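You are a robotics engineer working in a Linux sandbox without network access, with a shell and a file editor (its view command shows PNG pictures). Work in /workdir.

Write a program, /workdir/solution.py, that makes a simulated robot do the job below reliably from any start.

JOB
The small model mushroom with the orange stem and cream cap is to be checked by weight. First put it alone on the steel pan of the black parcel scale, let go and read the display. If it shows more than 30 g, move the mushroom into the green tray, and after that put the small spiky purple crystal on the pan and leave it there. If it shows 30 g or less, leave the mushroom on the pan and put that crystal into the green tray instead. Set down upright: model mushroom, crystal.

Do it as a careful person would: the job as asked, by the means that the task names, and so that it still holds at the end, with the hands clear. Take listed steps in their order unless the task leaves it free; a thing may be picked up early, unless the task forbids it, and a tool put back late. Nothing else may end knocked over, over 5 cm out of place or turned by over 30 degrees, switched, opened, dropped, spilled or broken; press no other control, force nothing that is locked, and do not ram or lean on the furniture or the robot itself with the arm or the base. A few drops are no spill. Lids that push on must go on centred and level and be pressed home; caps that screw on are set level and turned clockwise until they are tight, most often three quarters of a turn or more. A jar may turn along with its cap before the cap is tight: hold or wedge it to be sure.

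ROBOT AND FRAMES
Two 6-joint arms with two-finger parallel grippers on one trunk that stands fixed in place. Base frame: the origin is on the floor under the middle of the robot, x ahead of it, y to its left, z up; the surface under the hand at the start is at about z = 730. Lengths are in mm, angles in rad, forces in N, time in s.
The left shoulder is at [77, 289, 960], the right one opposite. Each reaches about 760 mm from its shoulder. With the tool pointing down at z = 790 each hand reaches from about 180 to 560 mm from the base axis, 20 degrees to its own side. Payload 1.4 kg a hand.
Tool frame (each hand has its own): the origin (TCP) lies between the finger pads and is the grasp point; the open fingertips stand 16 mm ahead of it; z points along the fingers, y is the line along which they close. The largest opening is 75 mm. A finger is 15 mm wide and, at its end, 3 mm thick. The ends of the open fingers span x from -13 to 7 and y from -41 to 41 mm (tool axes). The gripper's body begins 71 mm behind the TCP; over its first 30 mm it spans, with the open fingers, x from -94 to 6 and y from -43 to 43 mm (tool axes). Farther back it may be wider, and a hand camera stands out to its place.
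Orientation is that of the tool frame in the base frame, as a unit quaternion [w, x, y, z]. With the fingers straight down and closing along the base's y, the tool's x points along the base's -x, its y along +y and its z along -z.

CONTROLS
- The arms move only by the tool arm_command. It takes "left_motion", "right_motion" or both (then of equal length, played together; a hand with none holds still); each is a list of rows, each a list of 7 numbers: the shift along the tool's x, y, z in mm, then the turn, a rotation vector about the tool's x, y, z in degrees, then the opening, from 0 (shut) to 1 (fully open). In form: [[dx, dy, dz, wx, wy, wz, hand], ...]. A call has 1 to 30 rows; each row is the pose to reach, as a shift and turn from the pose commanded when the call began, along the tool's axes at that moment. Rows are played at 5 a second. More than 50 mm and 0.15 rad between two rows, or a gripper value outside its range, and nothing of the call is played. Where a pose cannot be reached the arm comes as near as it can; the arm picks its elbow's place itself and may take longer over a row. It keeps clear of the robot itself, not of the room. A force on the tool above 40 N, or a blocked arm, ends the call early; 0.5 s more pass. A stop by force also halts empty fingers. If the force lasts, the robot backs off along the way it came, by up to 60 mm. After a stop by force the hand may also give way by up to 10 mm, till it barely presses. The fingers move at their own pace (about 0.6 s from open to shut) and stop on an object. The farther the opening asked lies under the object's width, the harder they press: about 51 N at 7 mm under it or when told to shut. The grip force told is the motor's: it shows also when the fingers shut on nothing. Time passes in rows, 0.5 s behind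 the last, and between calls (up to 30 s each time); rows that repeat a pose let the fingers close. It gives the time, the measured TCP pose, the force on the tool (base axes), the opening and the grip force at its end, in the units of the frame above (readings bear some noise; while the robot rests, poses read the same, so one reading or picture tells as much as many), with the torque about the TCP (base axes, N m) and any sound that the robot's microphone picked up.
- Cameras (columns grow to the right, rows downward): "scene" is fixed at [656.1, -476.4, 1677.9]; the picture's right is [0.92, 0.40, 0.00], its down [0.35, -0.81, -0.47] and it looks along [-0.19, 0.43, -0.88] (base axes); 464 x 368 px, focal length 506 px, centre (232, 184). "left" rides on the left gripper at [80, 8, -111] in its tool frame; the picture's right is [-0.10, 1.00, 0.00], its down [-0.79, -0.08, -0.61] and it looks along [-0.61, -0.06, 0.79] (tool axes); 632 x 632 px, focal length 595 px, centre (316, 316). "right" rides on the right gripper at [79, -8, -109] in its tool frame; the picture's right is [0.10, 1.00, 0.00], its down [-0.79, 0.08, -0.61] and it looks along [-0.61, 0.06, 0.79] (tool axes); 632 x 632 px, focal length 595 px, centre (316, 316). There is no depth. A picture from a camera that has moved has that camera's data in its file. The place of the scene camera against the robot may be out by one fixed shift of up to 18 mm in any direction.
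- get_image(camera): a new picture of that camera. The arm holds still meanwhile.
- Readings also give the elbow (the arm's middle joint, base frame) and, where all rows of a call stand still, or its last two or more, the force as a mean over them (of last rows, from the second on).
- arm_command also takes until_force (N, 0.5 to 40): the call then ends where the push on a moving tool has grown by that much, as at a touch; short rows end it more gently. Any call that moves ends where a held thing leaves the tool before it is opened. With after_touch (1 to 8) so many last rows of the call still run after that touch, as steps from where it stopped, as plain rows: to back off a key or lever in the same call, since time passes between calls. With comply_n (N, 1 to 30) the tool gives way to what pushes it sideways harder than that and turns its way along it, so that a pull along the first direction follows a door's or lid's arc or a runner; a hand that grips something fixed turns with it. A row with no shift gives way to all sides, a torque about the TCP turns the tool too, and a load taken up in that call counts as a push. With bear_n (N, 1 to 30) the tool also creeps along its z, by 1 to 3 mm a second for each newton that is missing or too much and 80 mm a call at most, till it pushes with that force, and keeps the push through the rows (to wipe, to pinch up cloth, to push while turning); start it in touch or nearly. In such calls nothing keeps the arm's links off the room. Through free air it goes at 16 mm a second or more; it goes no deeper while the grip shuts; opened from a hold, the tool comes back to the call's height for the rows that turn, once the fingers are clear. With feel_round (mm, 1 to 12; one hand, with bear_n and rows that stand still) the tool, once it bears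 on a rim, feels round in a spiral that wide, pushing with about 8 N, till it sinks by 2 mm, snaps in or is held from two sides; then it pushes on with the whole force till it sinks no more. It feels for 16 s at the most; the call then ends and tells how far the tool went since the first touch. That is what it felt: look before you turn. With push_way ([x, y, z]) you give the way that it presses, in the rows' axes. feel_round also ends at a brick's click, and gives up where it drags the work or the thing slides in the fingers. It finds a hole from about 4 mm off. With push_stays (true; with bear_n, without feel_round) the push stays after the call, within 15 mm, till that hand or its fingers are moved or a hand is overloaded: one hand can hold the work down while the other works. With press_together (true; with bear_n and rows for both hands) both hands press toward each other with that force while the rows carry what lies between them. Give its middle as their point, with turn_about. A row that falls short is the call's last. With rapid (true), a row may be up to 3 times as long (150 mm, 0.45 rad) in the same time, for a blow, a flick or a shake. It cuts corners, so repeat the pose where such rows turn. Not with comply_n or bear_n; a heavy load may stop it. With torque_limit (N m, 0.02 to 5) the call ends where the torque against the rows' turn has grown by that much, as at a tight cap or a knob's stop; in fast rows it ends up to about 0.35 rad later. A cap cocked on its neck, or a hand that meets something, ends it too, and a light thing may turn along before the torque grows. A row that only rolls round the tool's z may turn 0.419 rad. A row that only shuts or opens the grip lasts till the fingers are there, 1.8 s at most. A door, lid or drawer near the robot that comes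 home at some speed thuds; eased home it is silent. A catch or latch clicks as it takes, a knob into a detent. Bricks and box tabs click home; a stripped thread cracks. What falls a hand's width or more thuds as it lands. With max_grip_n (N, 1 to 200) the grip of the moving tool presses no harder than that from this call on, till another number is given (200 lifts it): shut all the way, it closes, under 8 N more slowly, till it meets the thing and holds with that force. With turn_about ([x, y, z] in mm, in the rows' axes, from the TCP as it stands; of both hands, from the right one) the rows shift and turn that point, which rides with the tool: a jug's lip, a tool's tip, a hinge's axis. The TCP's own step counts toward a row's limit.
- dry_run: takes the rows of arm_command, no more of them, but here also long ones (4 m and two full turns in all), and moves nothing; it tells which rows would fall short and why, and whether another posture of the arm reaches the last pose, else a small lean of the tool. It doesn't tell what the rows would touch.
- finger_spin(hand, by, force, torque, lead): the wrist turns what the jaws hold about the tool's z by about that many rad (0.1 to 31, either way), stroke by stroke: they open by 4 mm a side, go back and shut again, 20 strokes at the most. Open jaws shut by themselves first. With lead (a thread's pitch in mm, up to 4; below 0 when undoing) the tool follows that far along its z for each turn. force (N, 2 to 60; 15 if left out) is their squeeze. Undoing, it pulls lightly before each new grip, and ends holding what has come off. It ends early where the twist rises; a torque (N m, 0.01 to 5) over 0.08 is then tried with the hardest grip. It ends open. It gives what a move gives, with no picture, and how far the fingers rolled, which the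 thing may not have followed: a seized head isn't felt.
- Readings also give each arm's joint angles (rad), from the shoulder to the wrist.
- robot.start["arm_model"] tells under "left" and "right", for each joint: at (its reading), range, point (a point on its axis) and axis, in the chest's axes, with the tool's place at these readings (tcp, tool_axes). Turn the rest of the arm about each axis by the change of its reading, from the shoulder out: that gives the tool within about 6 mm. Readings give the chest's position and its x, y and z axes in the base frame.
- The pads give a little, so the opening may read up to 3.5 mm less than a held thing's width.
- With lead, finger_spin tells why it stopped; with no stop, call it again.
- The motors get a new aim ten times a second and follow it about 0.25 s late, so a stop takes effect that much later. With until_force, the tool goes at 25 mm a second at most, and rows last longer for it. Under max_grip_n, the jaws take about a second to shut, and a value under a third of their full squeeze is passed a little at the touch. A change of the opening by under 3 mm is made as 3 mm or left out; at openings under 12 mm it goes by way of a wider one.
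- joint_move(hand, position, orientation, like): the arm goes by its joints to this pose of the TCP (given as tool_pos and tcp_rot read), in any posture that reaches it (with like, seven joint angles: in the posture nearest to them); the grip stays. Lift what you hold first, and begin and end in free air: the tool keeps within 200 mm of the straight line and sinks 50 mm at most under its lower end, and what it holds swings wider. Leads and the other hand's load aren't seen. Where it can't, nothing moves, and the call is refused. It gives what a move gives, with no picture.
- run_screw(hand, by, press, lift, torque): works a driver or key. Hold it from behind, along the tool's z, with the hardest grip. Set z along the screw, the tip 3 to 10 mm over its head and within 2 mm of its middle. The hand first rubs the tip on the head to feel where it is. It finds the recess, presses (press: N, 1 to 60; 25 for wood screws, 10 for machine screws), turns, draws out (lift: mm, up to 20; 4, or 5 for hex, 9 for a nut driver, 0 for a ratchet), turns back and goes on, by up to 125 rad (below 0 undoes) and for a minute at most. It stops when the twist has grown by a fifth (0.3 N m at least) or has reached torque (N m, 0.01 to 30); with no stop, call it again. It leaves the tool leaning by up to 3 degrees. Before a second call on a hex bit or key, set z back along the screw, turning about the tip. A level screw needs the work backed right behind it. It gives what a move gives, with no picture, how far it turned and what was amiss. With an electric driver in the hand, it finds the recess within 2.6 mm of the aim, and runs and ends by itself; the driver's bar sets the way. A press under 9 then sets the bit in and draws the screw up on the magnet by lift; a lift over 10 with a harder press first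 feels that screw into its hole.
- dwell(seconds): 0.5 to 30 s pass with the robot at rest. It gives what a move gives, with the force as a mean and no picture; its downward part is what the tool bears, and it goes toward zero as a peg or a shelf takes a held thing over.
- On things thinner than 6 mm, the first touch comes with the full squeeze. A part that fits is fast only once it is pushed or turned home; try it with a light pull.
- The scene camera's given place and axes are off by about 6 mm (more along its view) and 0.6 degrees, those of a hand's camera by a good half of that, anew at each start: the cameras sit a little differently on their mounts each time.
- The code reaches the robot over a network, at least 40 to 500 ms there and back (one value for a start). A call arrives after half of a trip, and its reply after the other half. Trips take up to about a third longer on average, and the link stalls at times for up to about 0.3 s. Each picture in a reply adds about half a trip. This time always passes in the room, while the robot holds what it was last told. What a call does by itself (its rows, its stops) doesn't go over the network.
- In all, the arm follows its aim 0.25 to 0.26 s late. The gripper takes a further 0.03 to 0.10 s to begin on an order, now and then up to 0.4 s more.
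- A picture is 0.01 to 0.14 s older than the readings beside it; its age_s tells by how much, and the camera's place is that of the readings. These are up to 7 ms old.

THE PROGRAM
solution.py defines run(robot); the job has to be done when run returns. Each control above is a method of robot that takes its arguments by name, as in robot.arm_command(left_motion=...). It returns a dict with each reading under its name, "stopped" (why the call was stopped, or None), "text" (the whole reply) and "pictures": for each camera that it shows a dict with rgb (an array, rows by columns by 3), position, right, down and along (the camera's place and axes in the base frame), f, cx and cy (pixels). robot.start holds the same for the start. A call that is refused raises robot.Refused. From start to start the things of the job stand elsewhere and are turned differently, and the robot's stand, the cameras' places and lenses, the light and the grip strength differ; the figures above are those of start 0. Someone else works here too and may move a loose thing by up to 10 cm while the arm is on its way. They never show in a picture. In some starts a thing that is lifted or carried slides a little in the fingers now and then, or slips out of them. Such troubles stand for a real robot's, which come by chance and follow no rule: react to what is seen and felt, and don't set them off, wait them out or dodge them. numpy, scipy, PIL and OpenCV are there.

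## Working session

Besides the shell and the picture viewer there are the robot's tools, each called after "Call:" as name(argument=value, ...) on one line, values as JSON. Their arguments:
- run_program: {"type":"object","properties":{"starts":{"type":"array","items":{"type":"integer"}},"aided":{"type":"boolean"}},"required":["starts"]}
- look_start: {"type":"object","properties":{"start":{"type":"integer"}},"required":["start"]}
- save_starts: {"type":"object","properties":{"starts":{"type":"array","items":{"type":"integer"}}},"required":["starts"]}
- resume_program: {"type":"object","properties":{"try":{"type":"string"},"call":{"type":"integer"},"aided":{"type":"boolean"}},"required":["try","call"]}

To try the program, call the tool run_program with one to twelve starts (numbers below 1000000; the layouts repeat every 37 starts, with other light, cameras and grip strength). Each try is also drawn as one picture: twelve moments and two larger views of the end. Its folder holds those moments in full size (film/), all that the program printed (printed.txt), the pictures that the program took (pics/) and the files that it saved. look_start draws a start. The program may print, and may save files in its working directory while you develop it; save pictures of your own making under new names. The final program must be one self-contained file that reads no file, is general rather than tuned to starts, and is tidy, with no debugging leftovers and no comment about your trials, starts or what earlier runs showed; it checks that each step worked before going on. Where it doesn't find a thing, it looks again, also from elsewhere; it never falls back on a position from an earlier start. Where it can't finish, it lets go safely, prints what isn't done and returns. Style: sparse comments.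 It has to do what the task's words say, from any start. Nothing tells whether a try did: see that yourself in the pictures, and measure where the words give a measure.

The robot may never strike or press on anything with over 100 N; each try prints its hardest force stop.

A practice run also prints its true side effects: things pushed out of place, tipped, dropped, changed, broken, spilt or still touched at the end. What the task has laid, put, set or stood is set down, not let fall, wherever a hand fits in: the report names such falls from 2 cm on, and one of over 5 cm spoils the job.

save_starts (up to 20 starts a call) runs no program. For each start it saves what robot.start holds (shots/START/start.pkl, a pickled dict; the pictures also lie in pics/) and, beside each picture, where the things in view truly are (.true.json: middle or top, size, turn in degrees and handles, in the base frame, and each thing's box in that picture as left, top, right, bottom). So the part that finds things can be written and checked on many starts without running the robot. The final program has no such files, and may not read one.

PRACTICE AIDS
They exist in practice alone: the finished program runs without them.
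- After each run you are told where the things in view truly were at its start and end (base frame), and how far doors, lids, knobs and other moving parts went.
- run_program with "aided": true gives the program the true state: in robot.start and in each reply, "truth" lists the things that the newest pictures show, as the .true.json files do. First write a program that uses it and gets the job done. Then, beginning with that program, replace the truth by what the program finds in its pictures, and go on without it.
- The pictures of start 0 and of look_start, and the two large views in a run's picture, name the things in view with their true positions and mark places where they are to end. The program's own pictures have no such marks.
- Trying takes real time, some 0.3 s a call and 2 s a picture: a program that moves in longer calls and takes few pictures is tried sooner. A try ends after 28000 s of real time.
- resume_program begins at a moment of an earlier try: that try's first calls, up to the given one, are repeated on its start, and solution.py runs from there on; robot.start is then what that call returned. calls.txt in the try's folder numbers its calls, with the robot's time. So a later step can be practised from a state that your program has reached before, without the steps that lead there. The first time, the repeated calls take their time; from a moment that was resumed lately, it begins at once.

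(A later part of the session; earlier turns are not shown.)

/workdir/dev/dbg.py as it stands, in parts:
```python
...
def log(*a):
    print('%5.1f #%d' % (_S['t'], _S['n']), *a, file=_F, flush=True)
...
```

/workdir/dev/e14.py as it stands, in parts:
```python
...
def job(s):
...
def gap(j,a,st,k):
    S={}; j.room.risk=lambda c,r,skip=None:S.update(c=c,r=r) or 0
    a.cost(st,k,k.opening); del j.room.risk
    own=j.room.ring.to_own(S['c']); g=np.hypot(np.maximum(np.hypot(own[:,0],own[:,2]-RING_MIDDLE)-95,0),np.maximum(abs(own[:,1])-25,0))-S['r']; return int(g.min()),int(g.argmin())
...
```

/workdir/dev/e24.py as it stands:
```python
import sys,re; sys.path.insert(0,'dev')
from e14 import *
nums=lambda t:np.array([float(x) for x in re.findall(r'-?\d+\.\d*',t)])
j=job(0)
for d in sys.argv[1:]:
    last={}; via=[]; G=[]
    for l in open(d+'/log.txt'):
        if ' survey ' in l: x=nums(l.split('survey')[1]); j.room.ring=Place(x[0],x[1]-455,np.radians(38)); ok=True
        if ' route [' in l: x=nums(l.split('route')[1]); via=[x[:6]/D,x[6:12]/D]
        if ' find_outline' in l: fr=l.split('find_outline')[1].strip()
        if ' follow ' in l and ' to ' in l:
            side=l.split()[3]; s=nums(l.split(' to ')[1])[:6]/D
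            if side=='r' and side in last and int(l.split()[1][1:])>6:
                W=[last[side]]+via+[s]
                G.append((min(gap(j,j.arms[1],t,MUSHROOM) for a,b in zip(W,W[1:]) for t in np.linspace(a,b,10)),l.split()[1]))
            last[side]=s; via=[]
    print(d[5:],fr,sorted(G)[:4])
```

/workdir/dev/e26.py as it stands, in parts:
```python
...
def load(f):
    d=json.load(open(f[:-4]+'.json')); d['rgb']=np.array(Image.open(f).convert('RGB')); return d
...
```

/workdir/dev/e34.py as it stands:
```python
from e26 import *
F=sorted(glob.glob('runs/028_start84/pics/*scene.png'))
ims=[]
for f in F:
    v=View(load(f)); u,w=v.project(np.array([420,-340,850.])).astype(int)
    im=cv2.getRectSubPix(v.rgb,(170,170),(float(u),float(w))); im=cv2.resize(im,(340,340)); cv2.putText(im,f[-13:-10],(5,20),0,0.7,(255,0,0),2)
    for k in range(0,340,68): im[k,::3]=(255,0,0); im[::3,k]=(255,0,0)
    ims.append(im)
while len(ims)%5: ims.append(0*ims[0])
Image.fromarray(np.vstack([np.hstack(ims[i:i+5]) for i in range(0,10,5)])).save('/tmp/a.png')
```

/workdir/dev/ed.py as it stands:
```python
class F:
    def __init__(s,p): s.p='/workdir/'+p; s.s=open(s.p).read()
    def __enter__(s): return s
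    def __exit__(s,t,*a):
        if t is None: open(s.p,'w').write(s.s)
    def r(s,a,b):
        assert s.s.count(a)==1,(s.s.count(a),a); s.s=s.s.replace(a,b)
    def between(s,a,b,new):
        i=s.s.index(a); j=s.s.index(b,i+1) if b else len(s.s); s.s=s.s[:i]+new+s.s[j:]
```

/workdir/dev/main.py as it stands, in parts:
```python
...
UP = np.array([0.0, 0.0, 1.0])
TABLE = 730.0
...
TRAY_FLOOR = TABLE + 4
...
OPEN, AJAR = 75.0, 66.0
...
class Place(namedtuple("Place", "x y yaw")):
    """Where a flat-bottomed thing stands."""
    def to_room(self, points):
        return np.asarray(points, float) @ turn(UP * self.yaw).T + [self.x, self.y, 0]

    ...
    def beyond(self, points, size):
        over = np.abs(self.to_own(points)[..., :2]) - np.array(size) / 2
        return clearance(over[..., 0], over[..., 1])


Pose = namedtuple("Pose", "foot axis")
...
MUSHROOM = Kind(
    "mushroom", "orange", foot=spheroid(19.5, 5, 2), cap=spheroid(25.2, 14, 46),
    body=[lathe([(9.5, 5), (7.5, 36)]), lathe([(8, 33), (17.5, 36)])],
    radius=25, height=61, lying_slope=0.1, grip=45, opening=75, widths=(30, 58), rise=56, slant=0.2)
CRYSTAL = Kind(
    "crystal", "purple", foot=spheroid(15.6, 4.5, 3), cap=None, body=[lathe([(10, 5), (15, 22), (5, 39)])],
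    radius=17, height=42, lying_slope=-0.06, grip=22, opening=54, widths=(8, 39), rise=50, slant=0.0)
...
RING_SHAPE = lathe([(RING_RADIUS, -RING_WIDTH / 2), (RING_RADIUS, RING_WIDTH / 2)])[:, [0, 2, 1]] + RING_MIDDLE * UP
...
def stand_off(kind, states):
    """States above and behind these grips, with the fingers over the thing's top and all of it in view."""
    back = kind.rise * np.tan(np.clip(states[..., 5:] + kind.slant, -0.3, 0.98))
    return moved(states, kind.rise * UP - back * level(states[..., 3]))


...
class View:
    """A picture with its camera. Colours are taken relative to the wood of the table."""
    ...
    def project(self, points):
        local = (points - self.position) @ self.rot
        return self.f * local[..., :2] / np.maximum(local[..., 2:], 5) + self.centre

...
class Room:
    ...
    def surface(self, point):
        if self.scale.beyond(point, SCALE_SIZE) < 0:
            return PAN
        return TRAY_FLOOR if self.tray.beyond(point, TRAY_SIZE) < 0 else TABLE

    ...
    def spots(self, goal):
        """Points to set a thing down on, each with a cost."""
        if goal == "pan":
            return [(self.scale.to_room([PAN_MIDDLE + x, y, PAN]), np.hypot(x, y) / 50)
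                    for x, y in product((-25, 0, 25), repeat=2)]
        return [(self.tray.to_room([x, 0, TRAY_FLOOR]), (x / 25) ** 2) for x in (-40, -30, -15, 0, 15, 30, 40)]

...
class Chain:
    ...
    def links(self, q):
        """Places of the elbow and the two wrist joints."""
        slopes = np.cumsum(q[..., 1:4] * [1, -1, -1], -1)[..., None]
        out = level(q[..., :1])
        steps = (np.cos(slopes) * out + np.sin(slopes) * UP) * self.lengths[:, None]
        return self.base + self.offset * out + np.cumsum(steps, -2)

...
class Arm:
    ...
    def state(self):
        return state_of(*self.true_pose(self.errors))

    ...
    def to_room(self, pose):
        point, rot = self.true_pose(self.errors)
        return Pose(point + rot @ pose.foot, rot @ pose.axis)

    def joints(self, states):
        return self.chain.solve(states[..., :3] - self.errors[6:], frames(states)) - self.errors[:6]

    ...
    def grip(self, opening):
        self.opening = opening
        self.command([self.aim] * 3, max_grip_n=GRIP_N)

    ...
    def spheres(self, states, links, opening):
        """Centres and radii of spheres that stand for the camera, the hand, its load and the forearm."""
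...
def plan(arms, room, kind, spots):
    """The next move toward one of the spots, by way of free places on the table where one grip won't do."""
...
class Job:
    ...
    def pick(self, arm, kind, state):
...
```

Call:
run_program(starts=[160,275,209])

```text
start 160: the program ran to its end; ended at 173 s after 118 calls; force stops 0; side effects: none; picture: runs/039_start160/film.png
truly, at the start (base frame, mm): model mushroom middle [453.0, -238.0, 761.0], turned -15.0 degrees; parcel scale pan top [418.0, 90.0, 748.0], turned -90.0 degrees; finished parts tray middle [647.0, 122.0, 740.0], turned -166.0 degrees; model crystal middle [428.0, -61.0, 751.0], turned -142.0 degrees; ring diorama middle [400.0, -365.0, 829.0], turned -142.0 degrees; parcel scale tare button middle [314.0, 35.0, 749.0], slid to -0.0 (shut 0.0, open 2.0); parcel scale middle [400.0, 90.0, 739.0], turned -90.0 degrees; model cat middle [319.0, -268.0, 750.0], turned -126.0 degrees; model turtle middle [336.0, -208.0, 738.0], turned -121.0 degrees; model penguin middle [335.0, -150.0, 747.0], turned -144.0 degrees; model frog middle [400.0, -160.0, 745.0], turned -142.0 degrees; first jointed lizard sixth link middle [560.0, -248.0, 735.0], turned to -14.0 degrees (shut -30.0, open 30.0)
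truly, at the end (base frame, mm): model mushroom middle [420.0, 94.0, 779.0], turned 114.0 degrees; finished parts tray middle [644.0, 116.0, 740.0], turned -165.0 degrees; model crystal middle [646.0, 116.0, 755.0], turned -164.0 degrees; ring diorama middle [401.0, -376.0, 829.0], turned -150.0 degrees; model cat middle [319.0, -268.0, 750.0], turned -126.0 degrees; model turtle middle [336.0, -208.0, 738.0], turned -121.0 degrees; model penguin middle [335.0, -150.0, 747.0], turned -144.0 degrees
truly, parts that move: parcel scale tare button slides from 0 (shut) to 2 (open) mm: -0 at the start, -0 to -0 on the way, -0 at the end; first jointed lizard sixth link turns from -30 (shut) to 30 (open) degrees: -14 at the start, -14 to -14 on the way, -14 at the end; first jointed lizard fifth link turns from -30 (shut) to 30 (open) degrees: -22 at the start, -22 to -22 on the way, -22 at the end; first jointed lizard fourth link turns from -30 (shut) to 30 (open) degrees: -16 at the start, -16 to -16 on the way, -16 at the end; second jointed lizard sixth link turns from -30 (shut) to 30 (open) degrees: -14 at the start, -14 to -14 on the way, -14 at the end; first jointed lizard third link turns from -30 (shut) to 30 (open) degrees: 8 at the start, 8 to 8 on the way, 8 at the end; first jointed lizard second link turns from -30 (shut) to 30 (open) degrees: 18 at the start, 18 to 18 on the way, 18 at the end; second jointed lizard fifth link turns from -30 (shut) to 30 (open) degrees: -22 at the start, -22 to -22 on the way, -22 at the end
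Trying again: the mushroom is not where it was.
The display shows 55 g.
Done.

start 275: the program ran to its end; ended at 137 s after 103 calls; force stops 0; side effects: none; picture: runs/039_start275/film.png
truly, at the start (base frame, mm): model mushroom middle [478.0, -169.0, 761.0], turned 2.0 degrees; parcel scale pan top [418.0, 90.0, 748.0], turned -90.0 degrees; finished parts tray middle [654.0, 87.0, 740.0], turned -72.0 degrees; model crystal middle [392.0, -87.0, 751.0], turned 39.0 degrees; model penguin middle [335.0, -150.0, 747.0], turned -144.0 degrees; model turtle middle [336.0, -208.0, 738.0], turned -121.0 degrees; model frog middle [400.0, -160.0, 745.0], turned -142.0 degrees; model cat middle [319.0, -268.0, 750.0], turned -126.0 degrees; ring diorama middle [400.0, -365.0, 829.0], turned -142.0 degrees; parcel scale tare button middle [314.0, 35.0, 749.0], slid to -0.0 (shut 0.0, open 2.0); parcel scale middle [400.0, 90.0, 739.0], turned -90.0 degrees; first jointed lizard sixth link middle [560.0, -248.0, 735.0], turned to -14.0 degrees (shut -30.0, open 30.0); first jointed lizard fifth link middle [587.0, -236.0, 736.0], turned to -22.0 degrees (shut -30.0, open 30.0); first jointed lizard fourth link middle [610.0, -217.0, 736.0], turned to -16.0 degrees (shut -30.0, open 30.0); second jointed lizard sixth link middle [595.0, -280.0, 735.0], turned to -14.0 degrees (shut -30.0, open 30.0); first jointed lizard third link middle [624.0, -192.0, 737.0], turned to 8.0 degrees (shut -30.0, open 30.0)
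truly, at the end (base frame, mm): model mushroom middle [421.0, 91.0, 779.0], turned 25.0 degrees; finished parts tray middle [654.0, 87.0, 740.0], turned -72.0 degrees; model crystal middle [655.0, 85.0, 755.0], turned 57.0 degrees; ring diorama middle [400.0, -365.0, 829.0], turned -142.0 degrees; model cat middle [319.0, -268.0, 750.0], turned -126.0 degrees; model turtle middle [336.0, -208.0, 738.0], turned -121.0 degrees; model penguin middle [335.0, -150.0, 747.0], turned -144.0 degrees; model frog middle [400.0, -160.0, 745.0], turned -142.0 degrees
truly, parts that move: parcel scale tare button slides from 0 (shut) to 2 (open) mm: -0 at the start, -0 to -0 on the way, -0 at the end; first jointed lizard sixth link turns from -30 (shut) to 30 (open) degrees: -14 at the start, -14 to -14 on the way, -14 at the end; first jointed lizard fifth link turns from -30 (shut) to 30 (open) degrees: -22 at the start, -22 to -22 on the way, -22 at the end; first jointed lizard fourth link turns from -30 (shut) to 30 (open) degrees: -16 at the start, -16 to -16 on the way, -16 at the end; second jointed lizard sixth link turns from -30 (shut) to 30 (open) degrees: -14 at the start, -14 to -14 on the way, -14 at the end; first jointed lizard third link turns from -30 (shut) to 30 (open) degrees: 8 at the start, 8 to 8 on the way, 8 at the end; first jointed lizard second link turns from -30 (shut) to 30 (open) degrees: 18 at the start, 18 to 18 on the way, 18 at the end; second jointed lizard fifth link turns from -30 (shut) to 30 (open) degrees: -22 at the start, -22 to -22 on the way, -22 at the end
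Trying again: the mushroom is not where it was.
The display shows 55 g.
Done.

start 209: the program ran to its end; ended at 154 s after 98 calls; force stops 0; side effects: none; picture: runs/039_start209/film.png
truly, at the start (base frame, mm): model mushroom middle [524.0, -195.0, 761.0], turned 145.0 degrees; parcel scale pan top [418.0, 90.0, 748.0], turned -90.0 degrees; finished parts tray middle [629.0, 124.0, 740.0], turned 131.0 degrees; model crystal middle [419.0, -52.0, 751.0], turned -38.0 degrees; ring diorama middle [400.0, -365.0, 829.0], turned -142.0 degrees; parcel scale tare button middle [314.0, 35.0, 749.0], slid to -0.0 (shut 0.0, open 2.0); parcel scale middle [400.0, 90.0, 739.0], turned -90.0 degrees; model cat middle [319.0, -268.0, 750.0], turned -126.0 degrees; model turtle middle [336.0, -208.0, 738.0], turned -121.0 degrees; model penguin middle [335.0, -150.0, 747.0], turned -144.0 degrees; model frog middle [400.0, -160.0, 745.0], turned -142.0 degrees; first jointed lizard sixth link middle [560.0, -248.0, 735.0], turned to -14.0 degrees (shut -30.0, open 30.0); ring diorama middle [720.0, -380.0, 829.0], turned -145.0 degrees; first jointed lizard fifth link middle [587.0, -236.0, 736.0], turned to -22.0 degrees (shut -30.0, open 30.0)
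truly, at the end (base frame, mm): model mushroom middle [415.0, 84.0, 779.0], turned -162.0 degrees; finished parts tray middle [630.0, 130.0, 740.0], turned 131.0 degrees; model crystal middle [626.0, 130.0, 755.0], turned 1.0 degrees; ring diorama middle [400.0, -365.0, 829.0], turned -142.0 degrees; model cat middle [319.0, -268.0, 750.0], turned -126.0 degrees; model turtle middle [336.0, -208.0, 738.0], turned -121.0 degrees; model penguin middle [335.0, -150.0, 747.0], turned -144.0 degrees; model frog middle [400.0, -160.0, 745.0], turned -142.0 degrees
truly, parts that move: parcel scale tare button slides from 0 (shut) to 2 (open) mm: -0 at the start, -0 to -0 on the way, -0 at the end; first jointed lizard sixth link turns from -30 (shut) to 30 (open) degrees: -14 at the start, -14 to -14 on the way, -14 at the end; first jointed lizard fifth link turns from -30 (shut) to 30 (open) degrees: -22 at the start, -22 to -22 on the way, -22 at the end; first jointed lizard fourth link turns from -30 (shut) to 30 (open) degrees: -16 at the start, -16 to -16 on the way, -16 at the end; first jointed lizard third link turns from -30 (shut) to 30 (open) degrees: 8 at the start, 8 to 8 on the way, 8 at the end; first jointed lizard second link turns from -30 (shut) to 30 (open) degrees: 18 at the start, 18 to 18 on the way, 18 at the end; second jointed lizard sixth link turns from -30 (shut) to 30 (open) degrees: -14 at the start, -14 to -14 on the way, -14 at the end; second jointed lizard fifth link turns from -30 (shut) to 30 (open) degrees: -22 at the start, -22 to -22 on the way, -22 at the end
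The display shows 55 g.
Done.
```

```bash
cd /workdir && python3 dev/e24.py runs/039_start160 | cut -c1-400; grep -E "survey|find_outline|cheapest|route|follow r|STOP|SOUND|measure|grip |TROUBLE" runs/039_start160/log.txt | awk '$1>38 && $1<95' | cut -c1-200 | head -40; echo; grep -E "cheapest|follow l|nudge|grip |check_hold|align|survey" runs/039_start209/log.txt | tail -32 | cut -c1-190
```

```text
039_start160 Place(x=np.float64(385.54561956833754), y=np.float64(-358.42480572140835), yaw=np.float64(0.6386241822934717)) [-1.2 -4.4 -1.4] [((8, 9), '#45'), ((8, 9), '#50'), ((8, 27), '#53'), ((10, 27), '#43')]
 38.2 #25 follow r to [ 269.9 -123.9 1036.4   44.2    0.    17.2] err [-0.5 -0.3 -0.7 -0.  -0.  -0.3] lead [1.5 0.7 1.2] w 75.1
 38.2 #26 route [ 291.1 -114.6 1045.5   38.9   -0.1   15.3] [ 346.9 -233.9 1038.5   -2.4   -0.1   15. ] cost [0.  0.  0.2]
 41.8 #27 follow r to [ 290.  -150.  1020.   -25.8    0.    17.2] err [ 1.  -1.1  0.5  0.2  0.1 -0.2] lead [-3.5 -0.2  0.1] w 75.1
 41.8 #28 route [ 300.  -252.4 1017.6   -8.7    0.1   16.8] [ 295.  -377.4 1025.3    5.8    0.    16.9] cost [0.2 0.  0.6]
 45.1 #29 follow r to [ 285.  -475.  1020.    22.9    0.    17.2] err [ 0.8  1.1 -1.3 -0.2 -0.  -0.2] lead [ 0.1 -1.8  0.5] w 75.1
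 45.1 #30 find_outline Place(x=np.float64(385.54561956833754), y=np.float64(-358.42480572140835), yaw=np.float64(0.6386241822934717)) [-1.2 -4.4 -1.4]
 45.1 #30 route [ 289.9 -465.3 1004.4   16.    -0.    16.7] [ 305.5 -409.1 1023.2  -18.7   -0.    19.3] cost [0.4 0.2 0. ]
 49.0 #31 follow r to [ 272.2 -497.6 1010.   -43.     0.    20.1] err [-1.3 -0.8  0.4 -0.  -0.2 -0.3] lead [ 2.4 -3.2 -0. ] w 75.1
 49.0 #32 survey [386.7 101.    0. ] [631.4 133.7   0.3] []
 49.0 #32 cheapest_move 7.8 ('right', array([ 440.4, -226.7,  761.9,  -64.8,    0. ,   40. ]), array([401.6,  97.4, 779.9,  49.3,   0. ,  40. ]))
 49.0 #32 route [ 300.1 -346.8  991.5  -32.1   -0.2   14.8] [ 357.7 -239.5  910.8  -37.4    0.    37.3] cost [0.  0.2 0.7]
 53.8 #33 follow r to [ 410.5 -163.1  817.9  -64.8    0.    40. ] err [-0.4 -1.9  0.  -0.2 -0.1  0.1] lead [ 0.8  2.3 -1.5] w 75.1
 53.8 #34 measure mushroom (array([ 495.5, -256.8,  734.4]), array([0., 0.])) exp [ 442.4 -230.9  730. ] true None
 53.8 #34 pick TROUBLE the mushroom is not where it was
 56.6 #35 follow r to [ 380.8 -101.5  874.2  -65.     0.    40.1] err [ 0.2  0.8 -0.7  0.4  0.1  0.1] lead [-1.   2.  -0.8] w 75.1
 58.0 #36 grip 75.0 75.1 [ 381.  -100.7  873.5]
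 58.0 #36 route [ 304.6 -276.9  924.6  -22.8    0.1   34.5] [ 245.  -461.6 1008.1  -33.2    0.    18.9] cost [3.1 0.1 0. ]
 61.8 #37 follow r to [ 272.2 -497.6 1010.   -43.     0.    20.1] err [ 1.9  0.7 -1.6  0.  -0.2  0.4] lead [ 0.3 -4.3  1.4] w 75.1
 61.8 #38 survey [386.7 101.    0. ] [631.4 133.7   0.3] []
 61.8 #38 route [ 251.6 -382.1 1019.   -19.6   -0.2   16.1] [ 307.5 -279.3  965.9    2.5    0.    16.3] cost [0.  0.  0.1]
 65.5 #39 follow r to [ 363.5 -243.6  894.3  -12.8    0.    17.2] err [-1.3  0.2  0.   0.   0.1 -0.2] lead [ 4.9  0.4 -0.1] w 75.1
 65.5 #40 measure mushroom (array([ 496.2, -259.5,  732.4]), array([0., 0.])) exp [ 500.6 -266.4  730. ] true None
 65.5 #40 cheapest_move 25.0 ('right', array([ 495.5, -254.9,  761.9,  -82.2,    0. ,   40. ]), array([401.6,  97.4, 779.9,  49.3,   0. ,  40. ]))
 65.5 #40 cheapest_move 25.0 ('right', array([ 495.5, -254.9,  761.9,  -82.2,    0. ,   40. ]), array([401.6,  97.4, 779.9,  49.3,   0. ,  40. ]))
 65.5 #40 route [ 360.7 -243.4  908.2  -38.4    0.1   20.8] [ 462.7 -204.8  863.7  -63.3    0.    33.6] cost [0.2 0.5 2.8]
 73.0 #41 follow r to [ 486.  -185.2  817.9  -82.2    0.    40. ] err [ 1.1  0.5  0.7  0.  -0.  -0.1] lead [-1.2 -0.3 -2.8] w 75.1
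 73.0 #42 measure mushroom (array([ 496.2, -259.9,  734.7]), array([0., 0.])) exp [ 496.2 -259.5  730. ] true None
 75.7 #43 follow r to [ 495.6 -255.3  772.6  -82.2    0.    40. ] err [-2.  -1.  -5.6  0.1 -0.5  0.2] lead [-0.1 -2.5  2.3] w 75.1
 75.7 #44 measure mushroom (array([ 497.8, -261.7,  733.1]), array([0., 0.])) exp [ 496.2 -259.9  734.7] true None
 77.2 #45 follow r to [ 497.1 -257.   765.1  -82.2    0.    40. ] err [ 0.1  0.5  1.1  0.2  0.1 -0.1] lead [ 0.5 -0.8  0.9] w 75.1
 77.2 #46 measure mushroom (array([ 497.5, -261.4,  733.8]), array([0., 0.])) exp [ 497.8 -261.7  733.1] true None
 81.1 #49 grip 0 46.6 [ 495.7 -257.9  762.8]
 82.4 #50 follow r to [ 495.7 -257.9  788.8  -82.1   -0.    39.7] err [-3.4 -0.6 -8.3 -0.1 -0.7  0. ] lead [ 5.2 -0.3 10.7] w 46.6
 82.4 #51 check_hold grip in tool [ -7.5  -2.9 -10.2] axis [-0.8  2.8] foot [ 490.  -260.5  748.1] true None
 82.4 #51 route [ 526.3 -139.9  817.8  -61.7   -0.7   23.5] [448.   76.6 790.6  40.7  -1.2  50. ] cost [7.4 0.6 0.3]
 92.3 #53 follow r to [399.5  99.  806.3  49.3  -1.2  36.8] err [-1.7 -3.6 -5.3 -0.  -0.1 -0.9] lead [0.8 5.5 4.6] w 46.6
 92.3 #54 check_hold grip in tool [ -7.6  -3.  -10.5] axis [1. 1.] foot [399.   92.8 769. ] true None
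 94.1 #55 follow r to [399.6  99.3 806.   49.3  -1.3  37.4] err [-2.  -3.  -3.1 -0.1  0.  -0.6] lead [ 1.9  5.6 10.4] w 46.6

107.7 #62 follow l to [ 272.2  497.5 1010.    43.     0.    20.1] err [ 0.7  0.2 -1.6  0.2  0.2 -0.3] lead [1.  2.7 1.3] w 74.9
107.7 #63 survey [402.9  82.4   0. ] [631.5 116.8   2.3] []
107.7 #64 survey [402.9  82.4   0. ] [631.5 116.8   2.3] []
107.7 #65 survey [402.9  82.4   0. ] [631.5 116.8   2.3] []
107.7 #65 cheapest_move 6.4 ('left', array([421.3, -57.7, 751. , -44.7,   0. ,  35. ]), array([624.9, 117.4, 755. ,  -5.3,   0. ,  35. ]))
114.2 #66 follow l to [396.4 -33.1 801.  -44.7   0.   35. ] err [-0.2  1.8 -1.6 -0.   0.2 -0.2] lead [ 1.1 -3.6 -0.4] w 74.9
116.2 #68 follow l to [393.2 -36.5 800.1 -44.7   0.   35. ] err [ 1.2  1.1 -0.3  0.1  0.  -0. ] lead [ 0.2 -3.6 -1. ] w 54.0
118.7 #70 follow l to [418.3 -61.3 755.7 -44.7   0.   35. ] err [-2.   0.6  0.4  0.2 -0.1 -0.4] lead [ 2.4 -3.5 -2.3] w 54.0
120.2 #72 follow l to [418.5 -62.  750.7 -44.7   0.   35. ] err [ 0.6 -0.6 -0.6 -0.1  0.4  0.1] lead [ 2.3 -2.5 -1.9] w 54.0
124.7 #76 grip 0 28.8 [420.9 -63.4 752.1]
126.1 #77 follow l to [420.9 -63.4 778.1 -44.6   0.5  35.4] err [-0.1  1.1 -4.9 -0.1 -0.1 -0.6] lead [ 2.6 -4.5 10. ] w 28.8
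126.1 #78 check_hold grip in tool [-6.3 -1.2  2.8] axis [-0.9 -3.7] foot [424.3 -66.4 752.4] true None
131.8 #79 follow l to [620.2 120.  792.3  -5.3  -2.8  36.9] err [-1.1  0.   1.1 -0.   0.1 -0. ] lead [ 2.  -1.7 -3.7] w 28.8
131.8 #80 check_hold grip in tool [-6.1 -1.2  2.3] axis [ 0.2 -0.2] foot [625.  118.7 773.3] true None
131.8 #80 align left True [-3.8  4.5 -3.3  0.3  0.2 -0.3] [ 0.1  0.1 -0.1 -4.   0.9 -0.3] [-17.4  -8.9   0.6]
133.5 #81 follow l to [620.7 120.  792.1  -5.3  -3.   37.1] err [ 1.6  0.6  0.8  0.1 -0.2  0.2] lead [-0.3 -3.5 -4.5] w 28.8
133.5 #82 check_hold grip in tool [-6.  -1.2  2.1] axis [0.3 0.3] foot [628.  117.8 772.8] true None
133.5 #82 align left True [ 0.4  1.4 -0.3  0.2 -0.  -0.1] [ 0.1  0.1 -0.1 -4.   1.  -0.4] [-16.8  -8.1   0.4]
136.2 #84 follow l to [620.9 119.9 765.   -5.3  -2.9  37.6] err [-2.3  1.2 -1.   0.2 -0.  -0.2] lead [-2.3 -2.  -8.9] w 28.8
136.2 #85 check_hold grip in tool [-6.6 -1.7  3.3] axis [-2.1 -0.4] foot [626.3 118.8 743. ] true None
137.8 #86 nudge [ 0.3 -0.2 -3. ] [617.8 121.5 757.7]
138.8 #87 nudge [ 0.6 -0.5 -3. ] [616.7 121.  753.6]
139.8 #88 nudge [ 1.  -0.2 -3. ] [617.5 121.  752. ]
140.8 #89 nudge [ 0.7 -0.2 -3. ] [619.7 120.  752.1]
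141.8 #90 nudge [-0.3  0.3 -3. ] [623.1 118.7 751.9]
142.8 #91 nudge [0.  0.  7.2] [624.2 118.8 752.7]
144.4 #92 grip 37.8 37.7 [623.9 119.  751.8]
146.1 #93 grip 54 53.8 [624.4 118.1 752.1]
147.9 #94 follow l to [585.3 121.8 802.1  -5.3  -3.   38.1] err [-0.   1.3 -1.7  0.   0.  -0.2] lead [ 1.2 -2.8  7.7] w 53.8
152.8 #96 follow l to [ 272.2  497.5 1010.    43.     0.    20.1] err [-1.3  0.2 -4.7  0.6  0.3 -0.5] lead [1.2 2.  2.4] w 74.6
152.8 #97 survey [402.9  82.4   0. ] [631.5 116.8   2.3] []
152.8 #98 survey [402.9  82.4   0. ] [631.5 116.8   2.3] []
```

```bash
cd /workdir && sed -e 's/028_start84/039_start160/' -e 's/420,-340,850./430,-300,830./' dev/e34.py > dev/e35.py && python3 dev/e35.py
```

```text
(no output)
```

View /tmp/a.png

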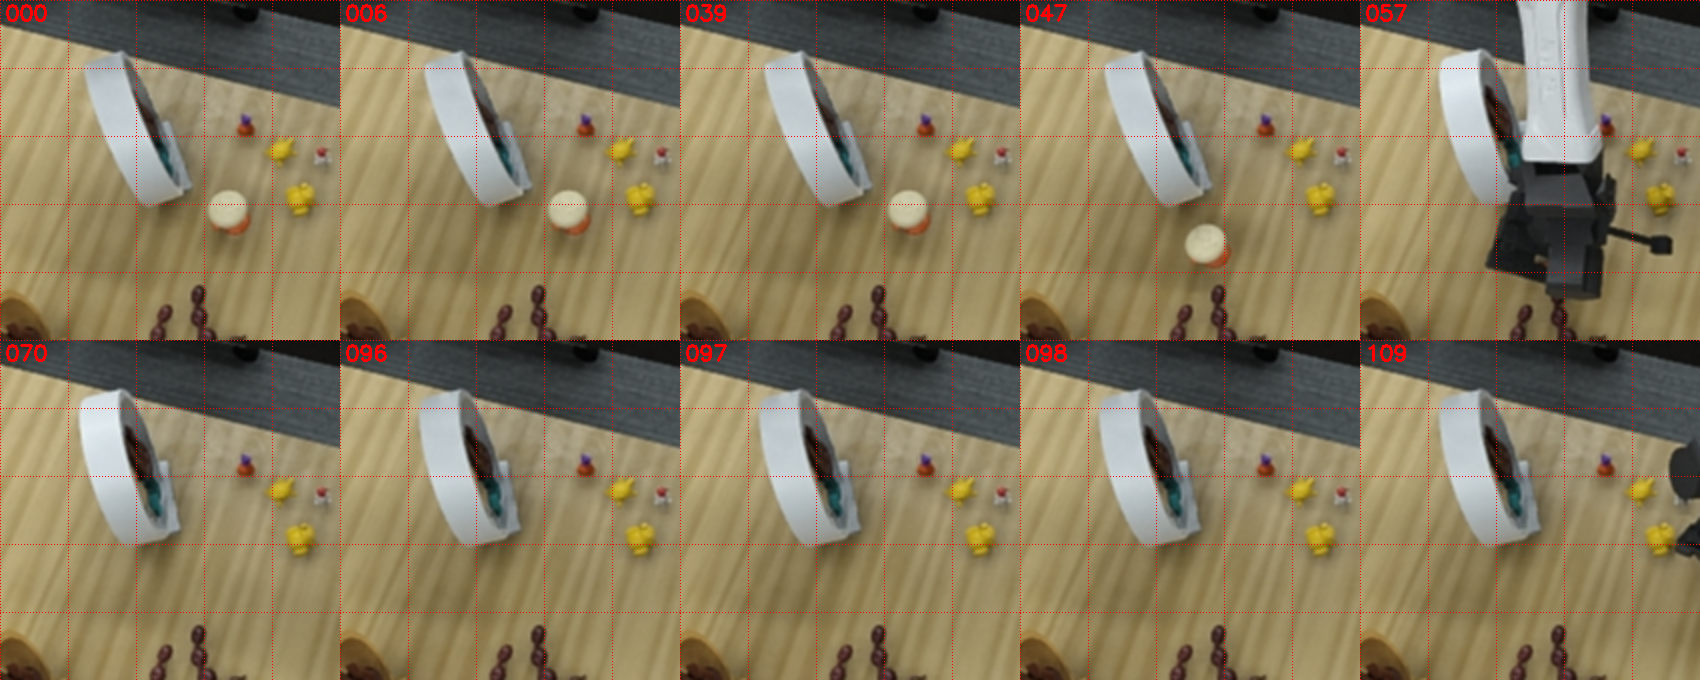

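```bash
cd /workdir && cat > dev/e36.py <<'E'
import sys; sys.path.insert(0,'dev')
from e14 import *
j=job(0); a=j.arms[1]
ims=[]
def draw(v,a,s,extra=None,Z=4):
    c,r=a.spheres(s,a.chain.links(a.joints(s)),75)
    m=v.project(c[7]); im=cv2.resize(cv2.getRectSubPix(v.rgb,(150,120),(float(m[0]),float(m[1]))),None,fx=Z,fy=Z,interpolation=cv2.INTER_CUBIC)
    im=np.uint8(255*(im/255.)**0.6)
    mask=np.zeros(im.shape[:2],np.uint8)
    for p,q in zip(c,r):
        u=(v.project(p)-m+[75,60])*Z; cv2.circle(mask,tuple(np.int32(u)),int(q*v.f/norm(p-v.position)*Z),1,-1)
    cv2.drawContours(im,cv2.findContours(mask,cv2.RETR_LIST,1)[0],-1,(255,0,0),1)
    if extra is not None:
        for u in (v.project(extra)-m+[75,60])*Z: cv2.circle(im,tuple(np.int32(u)),2,(0,0,255),-1)
    ims.append(im)
draw(View(load('runs/039_start160/pics/057_scene.png')),a,np.array([497.2,-256.5,766.2,-82.,0.,40.])/D,Place(385.5,-358.4,0.6386).to_room(RING_SHAPE))
l=[l for l in open('runs/028_start84/log.txt') if 'survey' in l][0]; print(l)
import re; x=[float(t) for t in re.findall(r'-?\d+\.\d*',l.split('survey')[1])]
draw(View(load('runs/028_start84/pics/051_scene.png')),a,np.array([560.5,-268,766.6,-85.8,0.7,30.])/D,Place(x[0]-1.3,x[1]-456.7,np.radians(37.2)).to_room(RING_SHAPE))
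for s,i in ((264,0),(123,0),(123,1),(86,0)):
    class R: start=pickle.load(open(f'shots/{s}/start.pkl','rb'))
    k=Job(R); b=k.arms[i]; draw(View(R.start['pictures']['scene']),b,b.state)
cv2.imwrite('/tmp/a.png',np.vstack([np.hstack(ims[:3]),np.hstack(ims[3:])])[...,::-1])
E
python3 dev/e36.py
```

```text
  6.2 #5 survey [417.6 105.1  -0. ] [658.8  42.5   0.1] []
```

View /tmp/a.png

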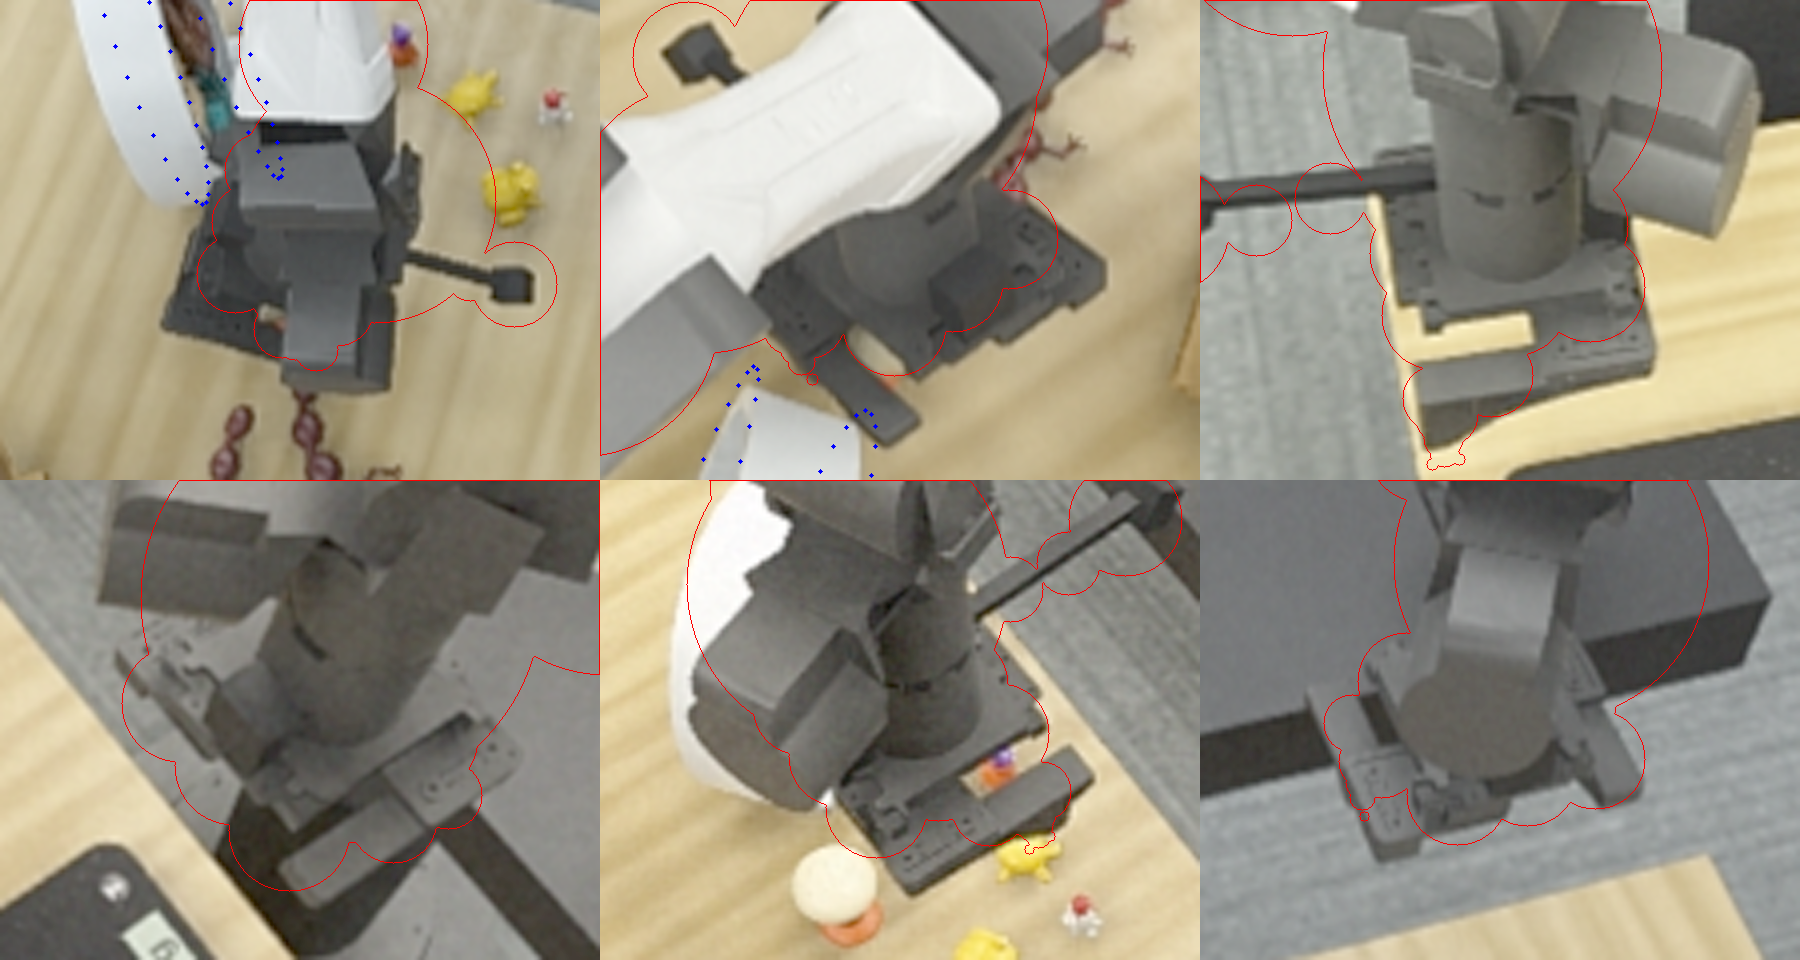

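```bash
cd /workdir && python3 - <<'E'
import sys; sys.path.insert(0,'dev')
from ed import F
with F('src/3_arm.py') as f:
    f.r('''[-5, 3, -8, 9],
                       [-8, 5, -29, 14], [-5, 14, -56, 14], [-30, 9, -58, 18]])''','''[-5, 3, -8, 9], [-8, 5, -29, 14],
                       [-5, 14, -56, 14], [-30, 9, -58, 18], [-58, 14, -65, 14], [-84, 14, -65, 15]])''')
    f.r('''        forearm = np.linspace(links[..., 0, :], links[..., 1, :], 5, axis=-2) + self.errors[6:]
        return np.concatenate([hand, forearm], -2), np.r_[spheres[:, 3], [48] * 5]
''','''        elbow, bend, wrist = np.moveaxis(links + self.errors[6:], -2, 0)
        ahead = np.cross(wrist - bend, np.cross(UP, bend - elbow))
        motor = wrist + 58 * ahead / norm(ahead, axis=-1, keepdims=True)
        forearm = np.stack([*np.linspace(elbow, bend, 5), motor], -2)
        return np.concatenate([hand, forearm], -2), np.r_[spheres[:, 3], [48] * 5, 38]
''')
E
python3 dev/build.py; python3 dev/e36.py
```

```text
  6.2 #5 survey [417.6 105.1  -0. ] [658.8  42.5   0.1] []
```

View /tmp/a.png

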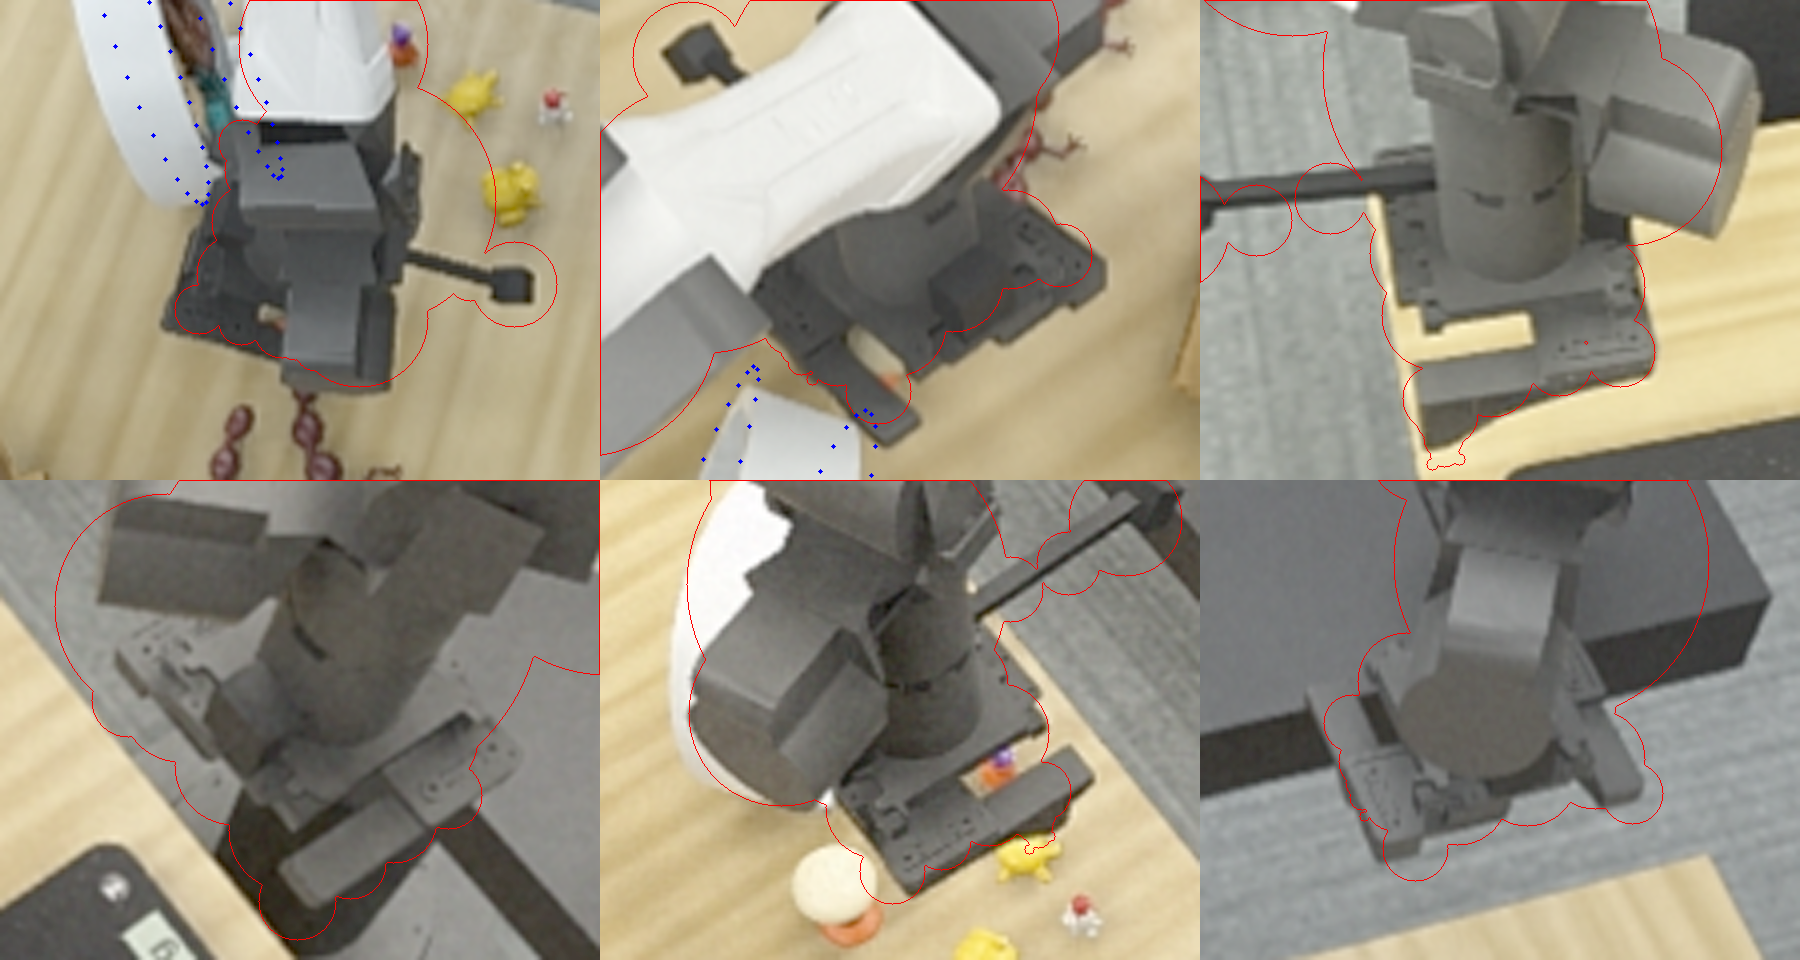

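```bash
cd /workdir && python3 dev/e14.py | tr -s ' ' | paste - - ; cat > dev/e37.py <<'E'
import sys; sys.path.insert(0,'dev')
from e14 import *
from multiprocessing import Pool
S=int(sys.argv[1]); K={'m':MUSHROOM,'c':CRYSTAL}[sys.argv[2]]
j=job(S); r=j.room
def one(p):
    p=np.array([r.ring.x+p[0],r.ring.y+p[1],TABLE])
    if r.ring.beyond(p,(150,64))<K.radius: return '      ####     '
    r.poses[K]=Pose(p,UP); sp=r.spots('pan')
    out=[]; cm=main.cheapest_move
    main.cheapest_move=lambda *a:(out.append(cm(*a)) or out[-1])
    try: plan(j.arms,r,K,sp)
    except Trouble: pass
    main.cheapest_move=cm
    c,m=out[-1]
    return '%3d%s%4d%4d|%3d'%(min(c,999),m.arm.side[0],m.pick[3]*57.3,m.pick[5]*57.3,min(gap(j,m.arm,s,K)[0] for s in np.linspace(m.pick,stand_off(K,m.pick),4)))
X=range(190,-21,-30); Y=range(160,-21,-25)
R=Pool(8).map(one,list(product(X,Y)))
print('    '+'  '.join('%15d'%y for y in Y))
for i,x in enumerate(X): print('%4d'%x,'  '.join(R[i*len(Y):(i+1)*len(Y)]))
E
python3 dev/e37.py 12 m; python3 dev/e37.py 0 m
```

```text
0 8.9 right [ 559 -273 761 -59 0 50] (23, 31) (99, 24)	1 7.3 right [ 549 -193 762 -63 0 35] (30, 31) (94, 31)
2 7.1 right [ 520 -198 762 -12 0 30] (24, 30) (43, 31)	3 8.8 right [ 531 -225 761 -66 0 50] (29, 31) (111, 24)
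4 10.0 right [ 493 -233 768 8 0 0] (24, 28) (22, 27)	5 10.9 right [ 562 -232 761 -67 0 50] (20, 31) (98, 24)
6 6.6 right [ 561 -155 762 -34 0 35] (32, 30) (58, 31)	7 7.2 right [ 507 -212 762 -39 0 30] (24, 30) (47, 31)
8 6.8 right [ 410 -220 762 -63 0 30] (36, 10) (86, 31)	9 13.5 right [ 588 -223 761 -67 0 45] (20, 31) (112, 24)
10 12.0 right [ 536 -305 769 63 0 -5] (22, 19) (22, 14)	11 6.5 right [ 514 -158 763 -33 0 25] (31, 29) (46, 30)
12 8.0 left [ 451 -235 761 -53 0 50] (28, 31) (110, 24)	13 6.0 right [ 520 -163 763 16 0 25] (71, 0) (50, 28)
14 6.0 right [ 514 -162 763 16 0 25] (56, 28) (56, 28)	15 6.7 right [ 460 -271 762 -59 0 30] (33, 31) (82, 31)
16 6.0 right [ 470 -171 763 17 0 25] (47, 28) (44, 28)	17 6.1 right [ 552 -245 763 -19 0 25] (36, 28) (48, 29)
18 8.7 right [ 531 -262 762 -83 0 30] (23, 31) (80, 31)	19 7.4 right [ 497 -274 762 -72 0 35] (30, 31) (88, 31)
20 7.3 right [ 602 -131 762 -33 0 35] (74, 28) (89, 30)	21 6.3 left [533 -75 762 -25 0 35] (92, 31) (125, 31)
22 13.5 left [ 545 -182 761 -69 0 55] (30, 31) (103, 24)	23 6.2 right [ 527 -156 763 -20 0 25] (37, 28) (43, 29)
24 6.1 right [ 516 -193 763 -12 0 25] (41, 28) (46, 29)	25 6.9 right [ 461 -220 762 -64 0 30] (36, 10) (87, 31)
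26 24.3 right [ 651 -227 761 -55 0 50] (14, 30) (45, 24)	
                160              135              110               85               60               35               10              -15
 190   8r -39  25| 81    6r  70  30| 33   11r -20  20| 40    7r -47  25| 38    7r  49  15| 28    7r  34  15| 26    6r  56  30| 34    6r  41  25| 40
 160   6r -39  20| 61    6r -42  20| 44    7r -19  15| 23   11r  64   5| 29    9r  49   5| 24   14r  34   5| 19   13r -68   0| 19    8r  53  30| 24
 130   6r -13  25| 31    7r -41  30| 25   14r  80 -15| 29   21r  77 -15| 18   42r  61 -10|  9   66r  46  -5|  0   28r -69 -10| 14   11r -84 -10| 23
 100   6r -25  30| 27   10r   9  -5| 24   21r  80 -20| 16   75r  65 -20| -3  137r -13  -5| -8  114r -28  -5| -7        ####        51r -85 -15|  2
  70   7r -74  30| 31   10r -52  50| 22   18r  81 -35| 25   38r  77 -35| 11        ####             ####             ####             ####     
  40   6l -53  40| 44    6l -54  50| 42    9r -68  45| 26        ####             ####             ####             ####             ####     
  10   7l -55  35| 57    6r -51  35| 33    7l -70  50| 35   20r -46  50| 14        ####             ####             ####             ####     
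 -20   7r  41  25| 43    8r -50  25| 36    9r -41  40| 32    9l -48  50| 34   15r -50  50| 16        ####             ####             ####     
                160              135              110               85               60               35               10              -15
 190  12r -45  40| 86    9r -10  30| 37   13r -13  25| 26    7r -52  35| 42    8r -55  40| 30    9r -57  35| 17    9r  39  40| 20    7r  37  40| 27
 160   6r -45  30| 64    6r -35  25| 39    9r -13  15| 22   13r -65  35| 19   28r -68  50|  9   44r -70  35|  2   31r  51  50|  8    9r  49  50| 23
 130   6r -20  25| 35    6r -47  20| 26   18r  99 -20| 24   28r  96 -30| 12   65r  56   5| -3   89r -33  10|-10   80r-111 -35|  0   37r-114 -25| 14
 100   6r -32  25| 26    8r -72  50| 28   30r  86 -15| 10   87r -78  55| -6  143r  -6   0|-12  157r -34   0|-12        ####        77r-102 -20|  1
  70   6r -81  30| 39    7r -85  35| 29   14r -88  40| 17   42r  83 -30|  4        ####             ####             ####             ####     
  40   6r -69  25| 37    7r -72  35| 33   11r -75  45| 26        ####             ####             ####             ####             ####     
  10   7r -56  25| 42    6r -59  30| 34    8r -38  50| 26   22r -54  50| 20        ####             ####             ####             ####     
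 -20   6r  19  20| 37    7r -46  30| 40    8r -25  45| 27    8r -42  50| 28   21r -45  50| 12        ####             ####             ####     
```

```bash
cd /workdir && python3 - <<'E'
import sys; sys.path.insert(0,'dev')
from ed import F
with F('src/3_arm.py') as f:
    f.r("(35, 12), (22, 4))","(35, 12), (17, 4))")
    f.r("its load and the forearm.","its load, the wrist and the forearm.")
with F('src/4_job.py') as f:
    f.r('''        arm.grip(min(kind.opening, AJAR))
''','''        between_walls = self.room.surface(arm.state[:3]) == TRAY_FLOOR
        arm.grip(min(kind.opening - 9 * between_walls, AJAR))
''')
    f.r("TRAY_RIM + 16 - arm.state[2]","TRAY_RIM + 20 - arm.state[2]")
E
python3 dev/build.py dbg light; awk 'length>120' dev/main.py; python3 dev/e14.py | tr -s ' ' | paste - - 
```

```text
0 8.9 right [ 559 -273 761 -59 0 50] (23, 31) (99, 24)	1 7.3 right [ 549 -193 762 -63 0 35] (30, 31) (94, 31)
2 7.1 right [ 520 -198 762 -12 0 30] (24, 30) (43, 31)	3 8.8 right [ 531 -225 761 -66 0 50] (29, 31) (111, 24)
4 10.0 right [ 493 -233 768 8 0 0] (24, 28) (22, 27)	5 10.2 right [ 562 -232 761 -67 0 50] (20, 31) (98, 24)
6 6.6 right [ 561 -155 762 -34 0 35] (32, 30) (58, 31)	7 7.2 right [ 507 -212 762 -39 0 30] (24, 30) (47, 31)
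8 6.8 right [ 410 -220 762 -63 0 30] (36, 10) (86, 31)	9 12.2 right [ 588 -223 761 -67 0 45] (20, 31) (112, 24)
10 11.9 right [ 536 -305 769 63 0 -5] (22, 19) (22, 14)	11 6.5 right [ 514 -158 763 -33 0 25] (31, 29) (46, 30)
12 8.0 left [ 451 -235 761 -53 0 50] (28, 31) (110, 24)	13 6.0 right [ 520 -163 763 16 0 25] (71, 0) (50, 28)
14 6.0 right [ 514 -162 763 16 0 25] (56, 28) (56, 28)	15 6.7 right [ 460 -271 762 -59 0 30] (33, 31) (82, 31)
16 6.0 right [ 470 -171 763 17 0 25] (47, 28) (44, 28)	17 6.1 right [ 552 -245 763 -19 0 25] (36, 28) (48, 29)
18 8.5 right [ 531 -262 762 -83 0 30] (23, 31) (80, 31)	19 7.4 right [ 497 -274 762 -72 0 35] (30, 31) (88, 31)
20 7.3 right [ 602 -131 762 -33 0 35] (74, 28) (89, 30)	21 6.3 left [533 -75 762 -25 0 35] (92, 31) (125, 31)
22 13.3 left [ 545 -182 761 -69 0 55] (30, 31) (103, 24)	23 6.2 right [ 527 -156 763 -20 0 25] (37, 28) (43, 29)
24 6.1 right [ 516 -193 763 -12 0 25] (41, 28) (46, 29)	25 6.9 right [ 461 -220 762 -64 0 30] (36, 10) (87, 31)
26 21.5 right [ 651 -227 761 -55 0 50] (14, 30) (45, 24)	
```

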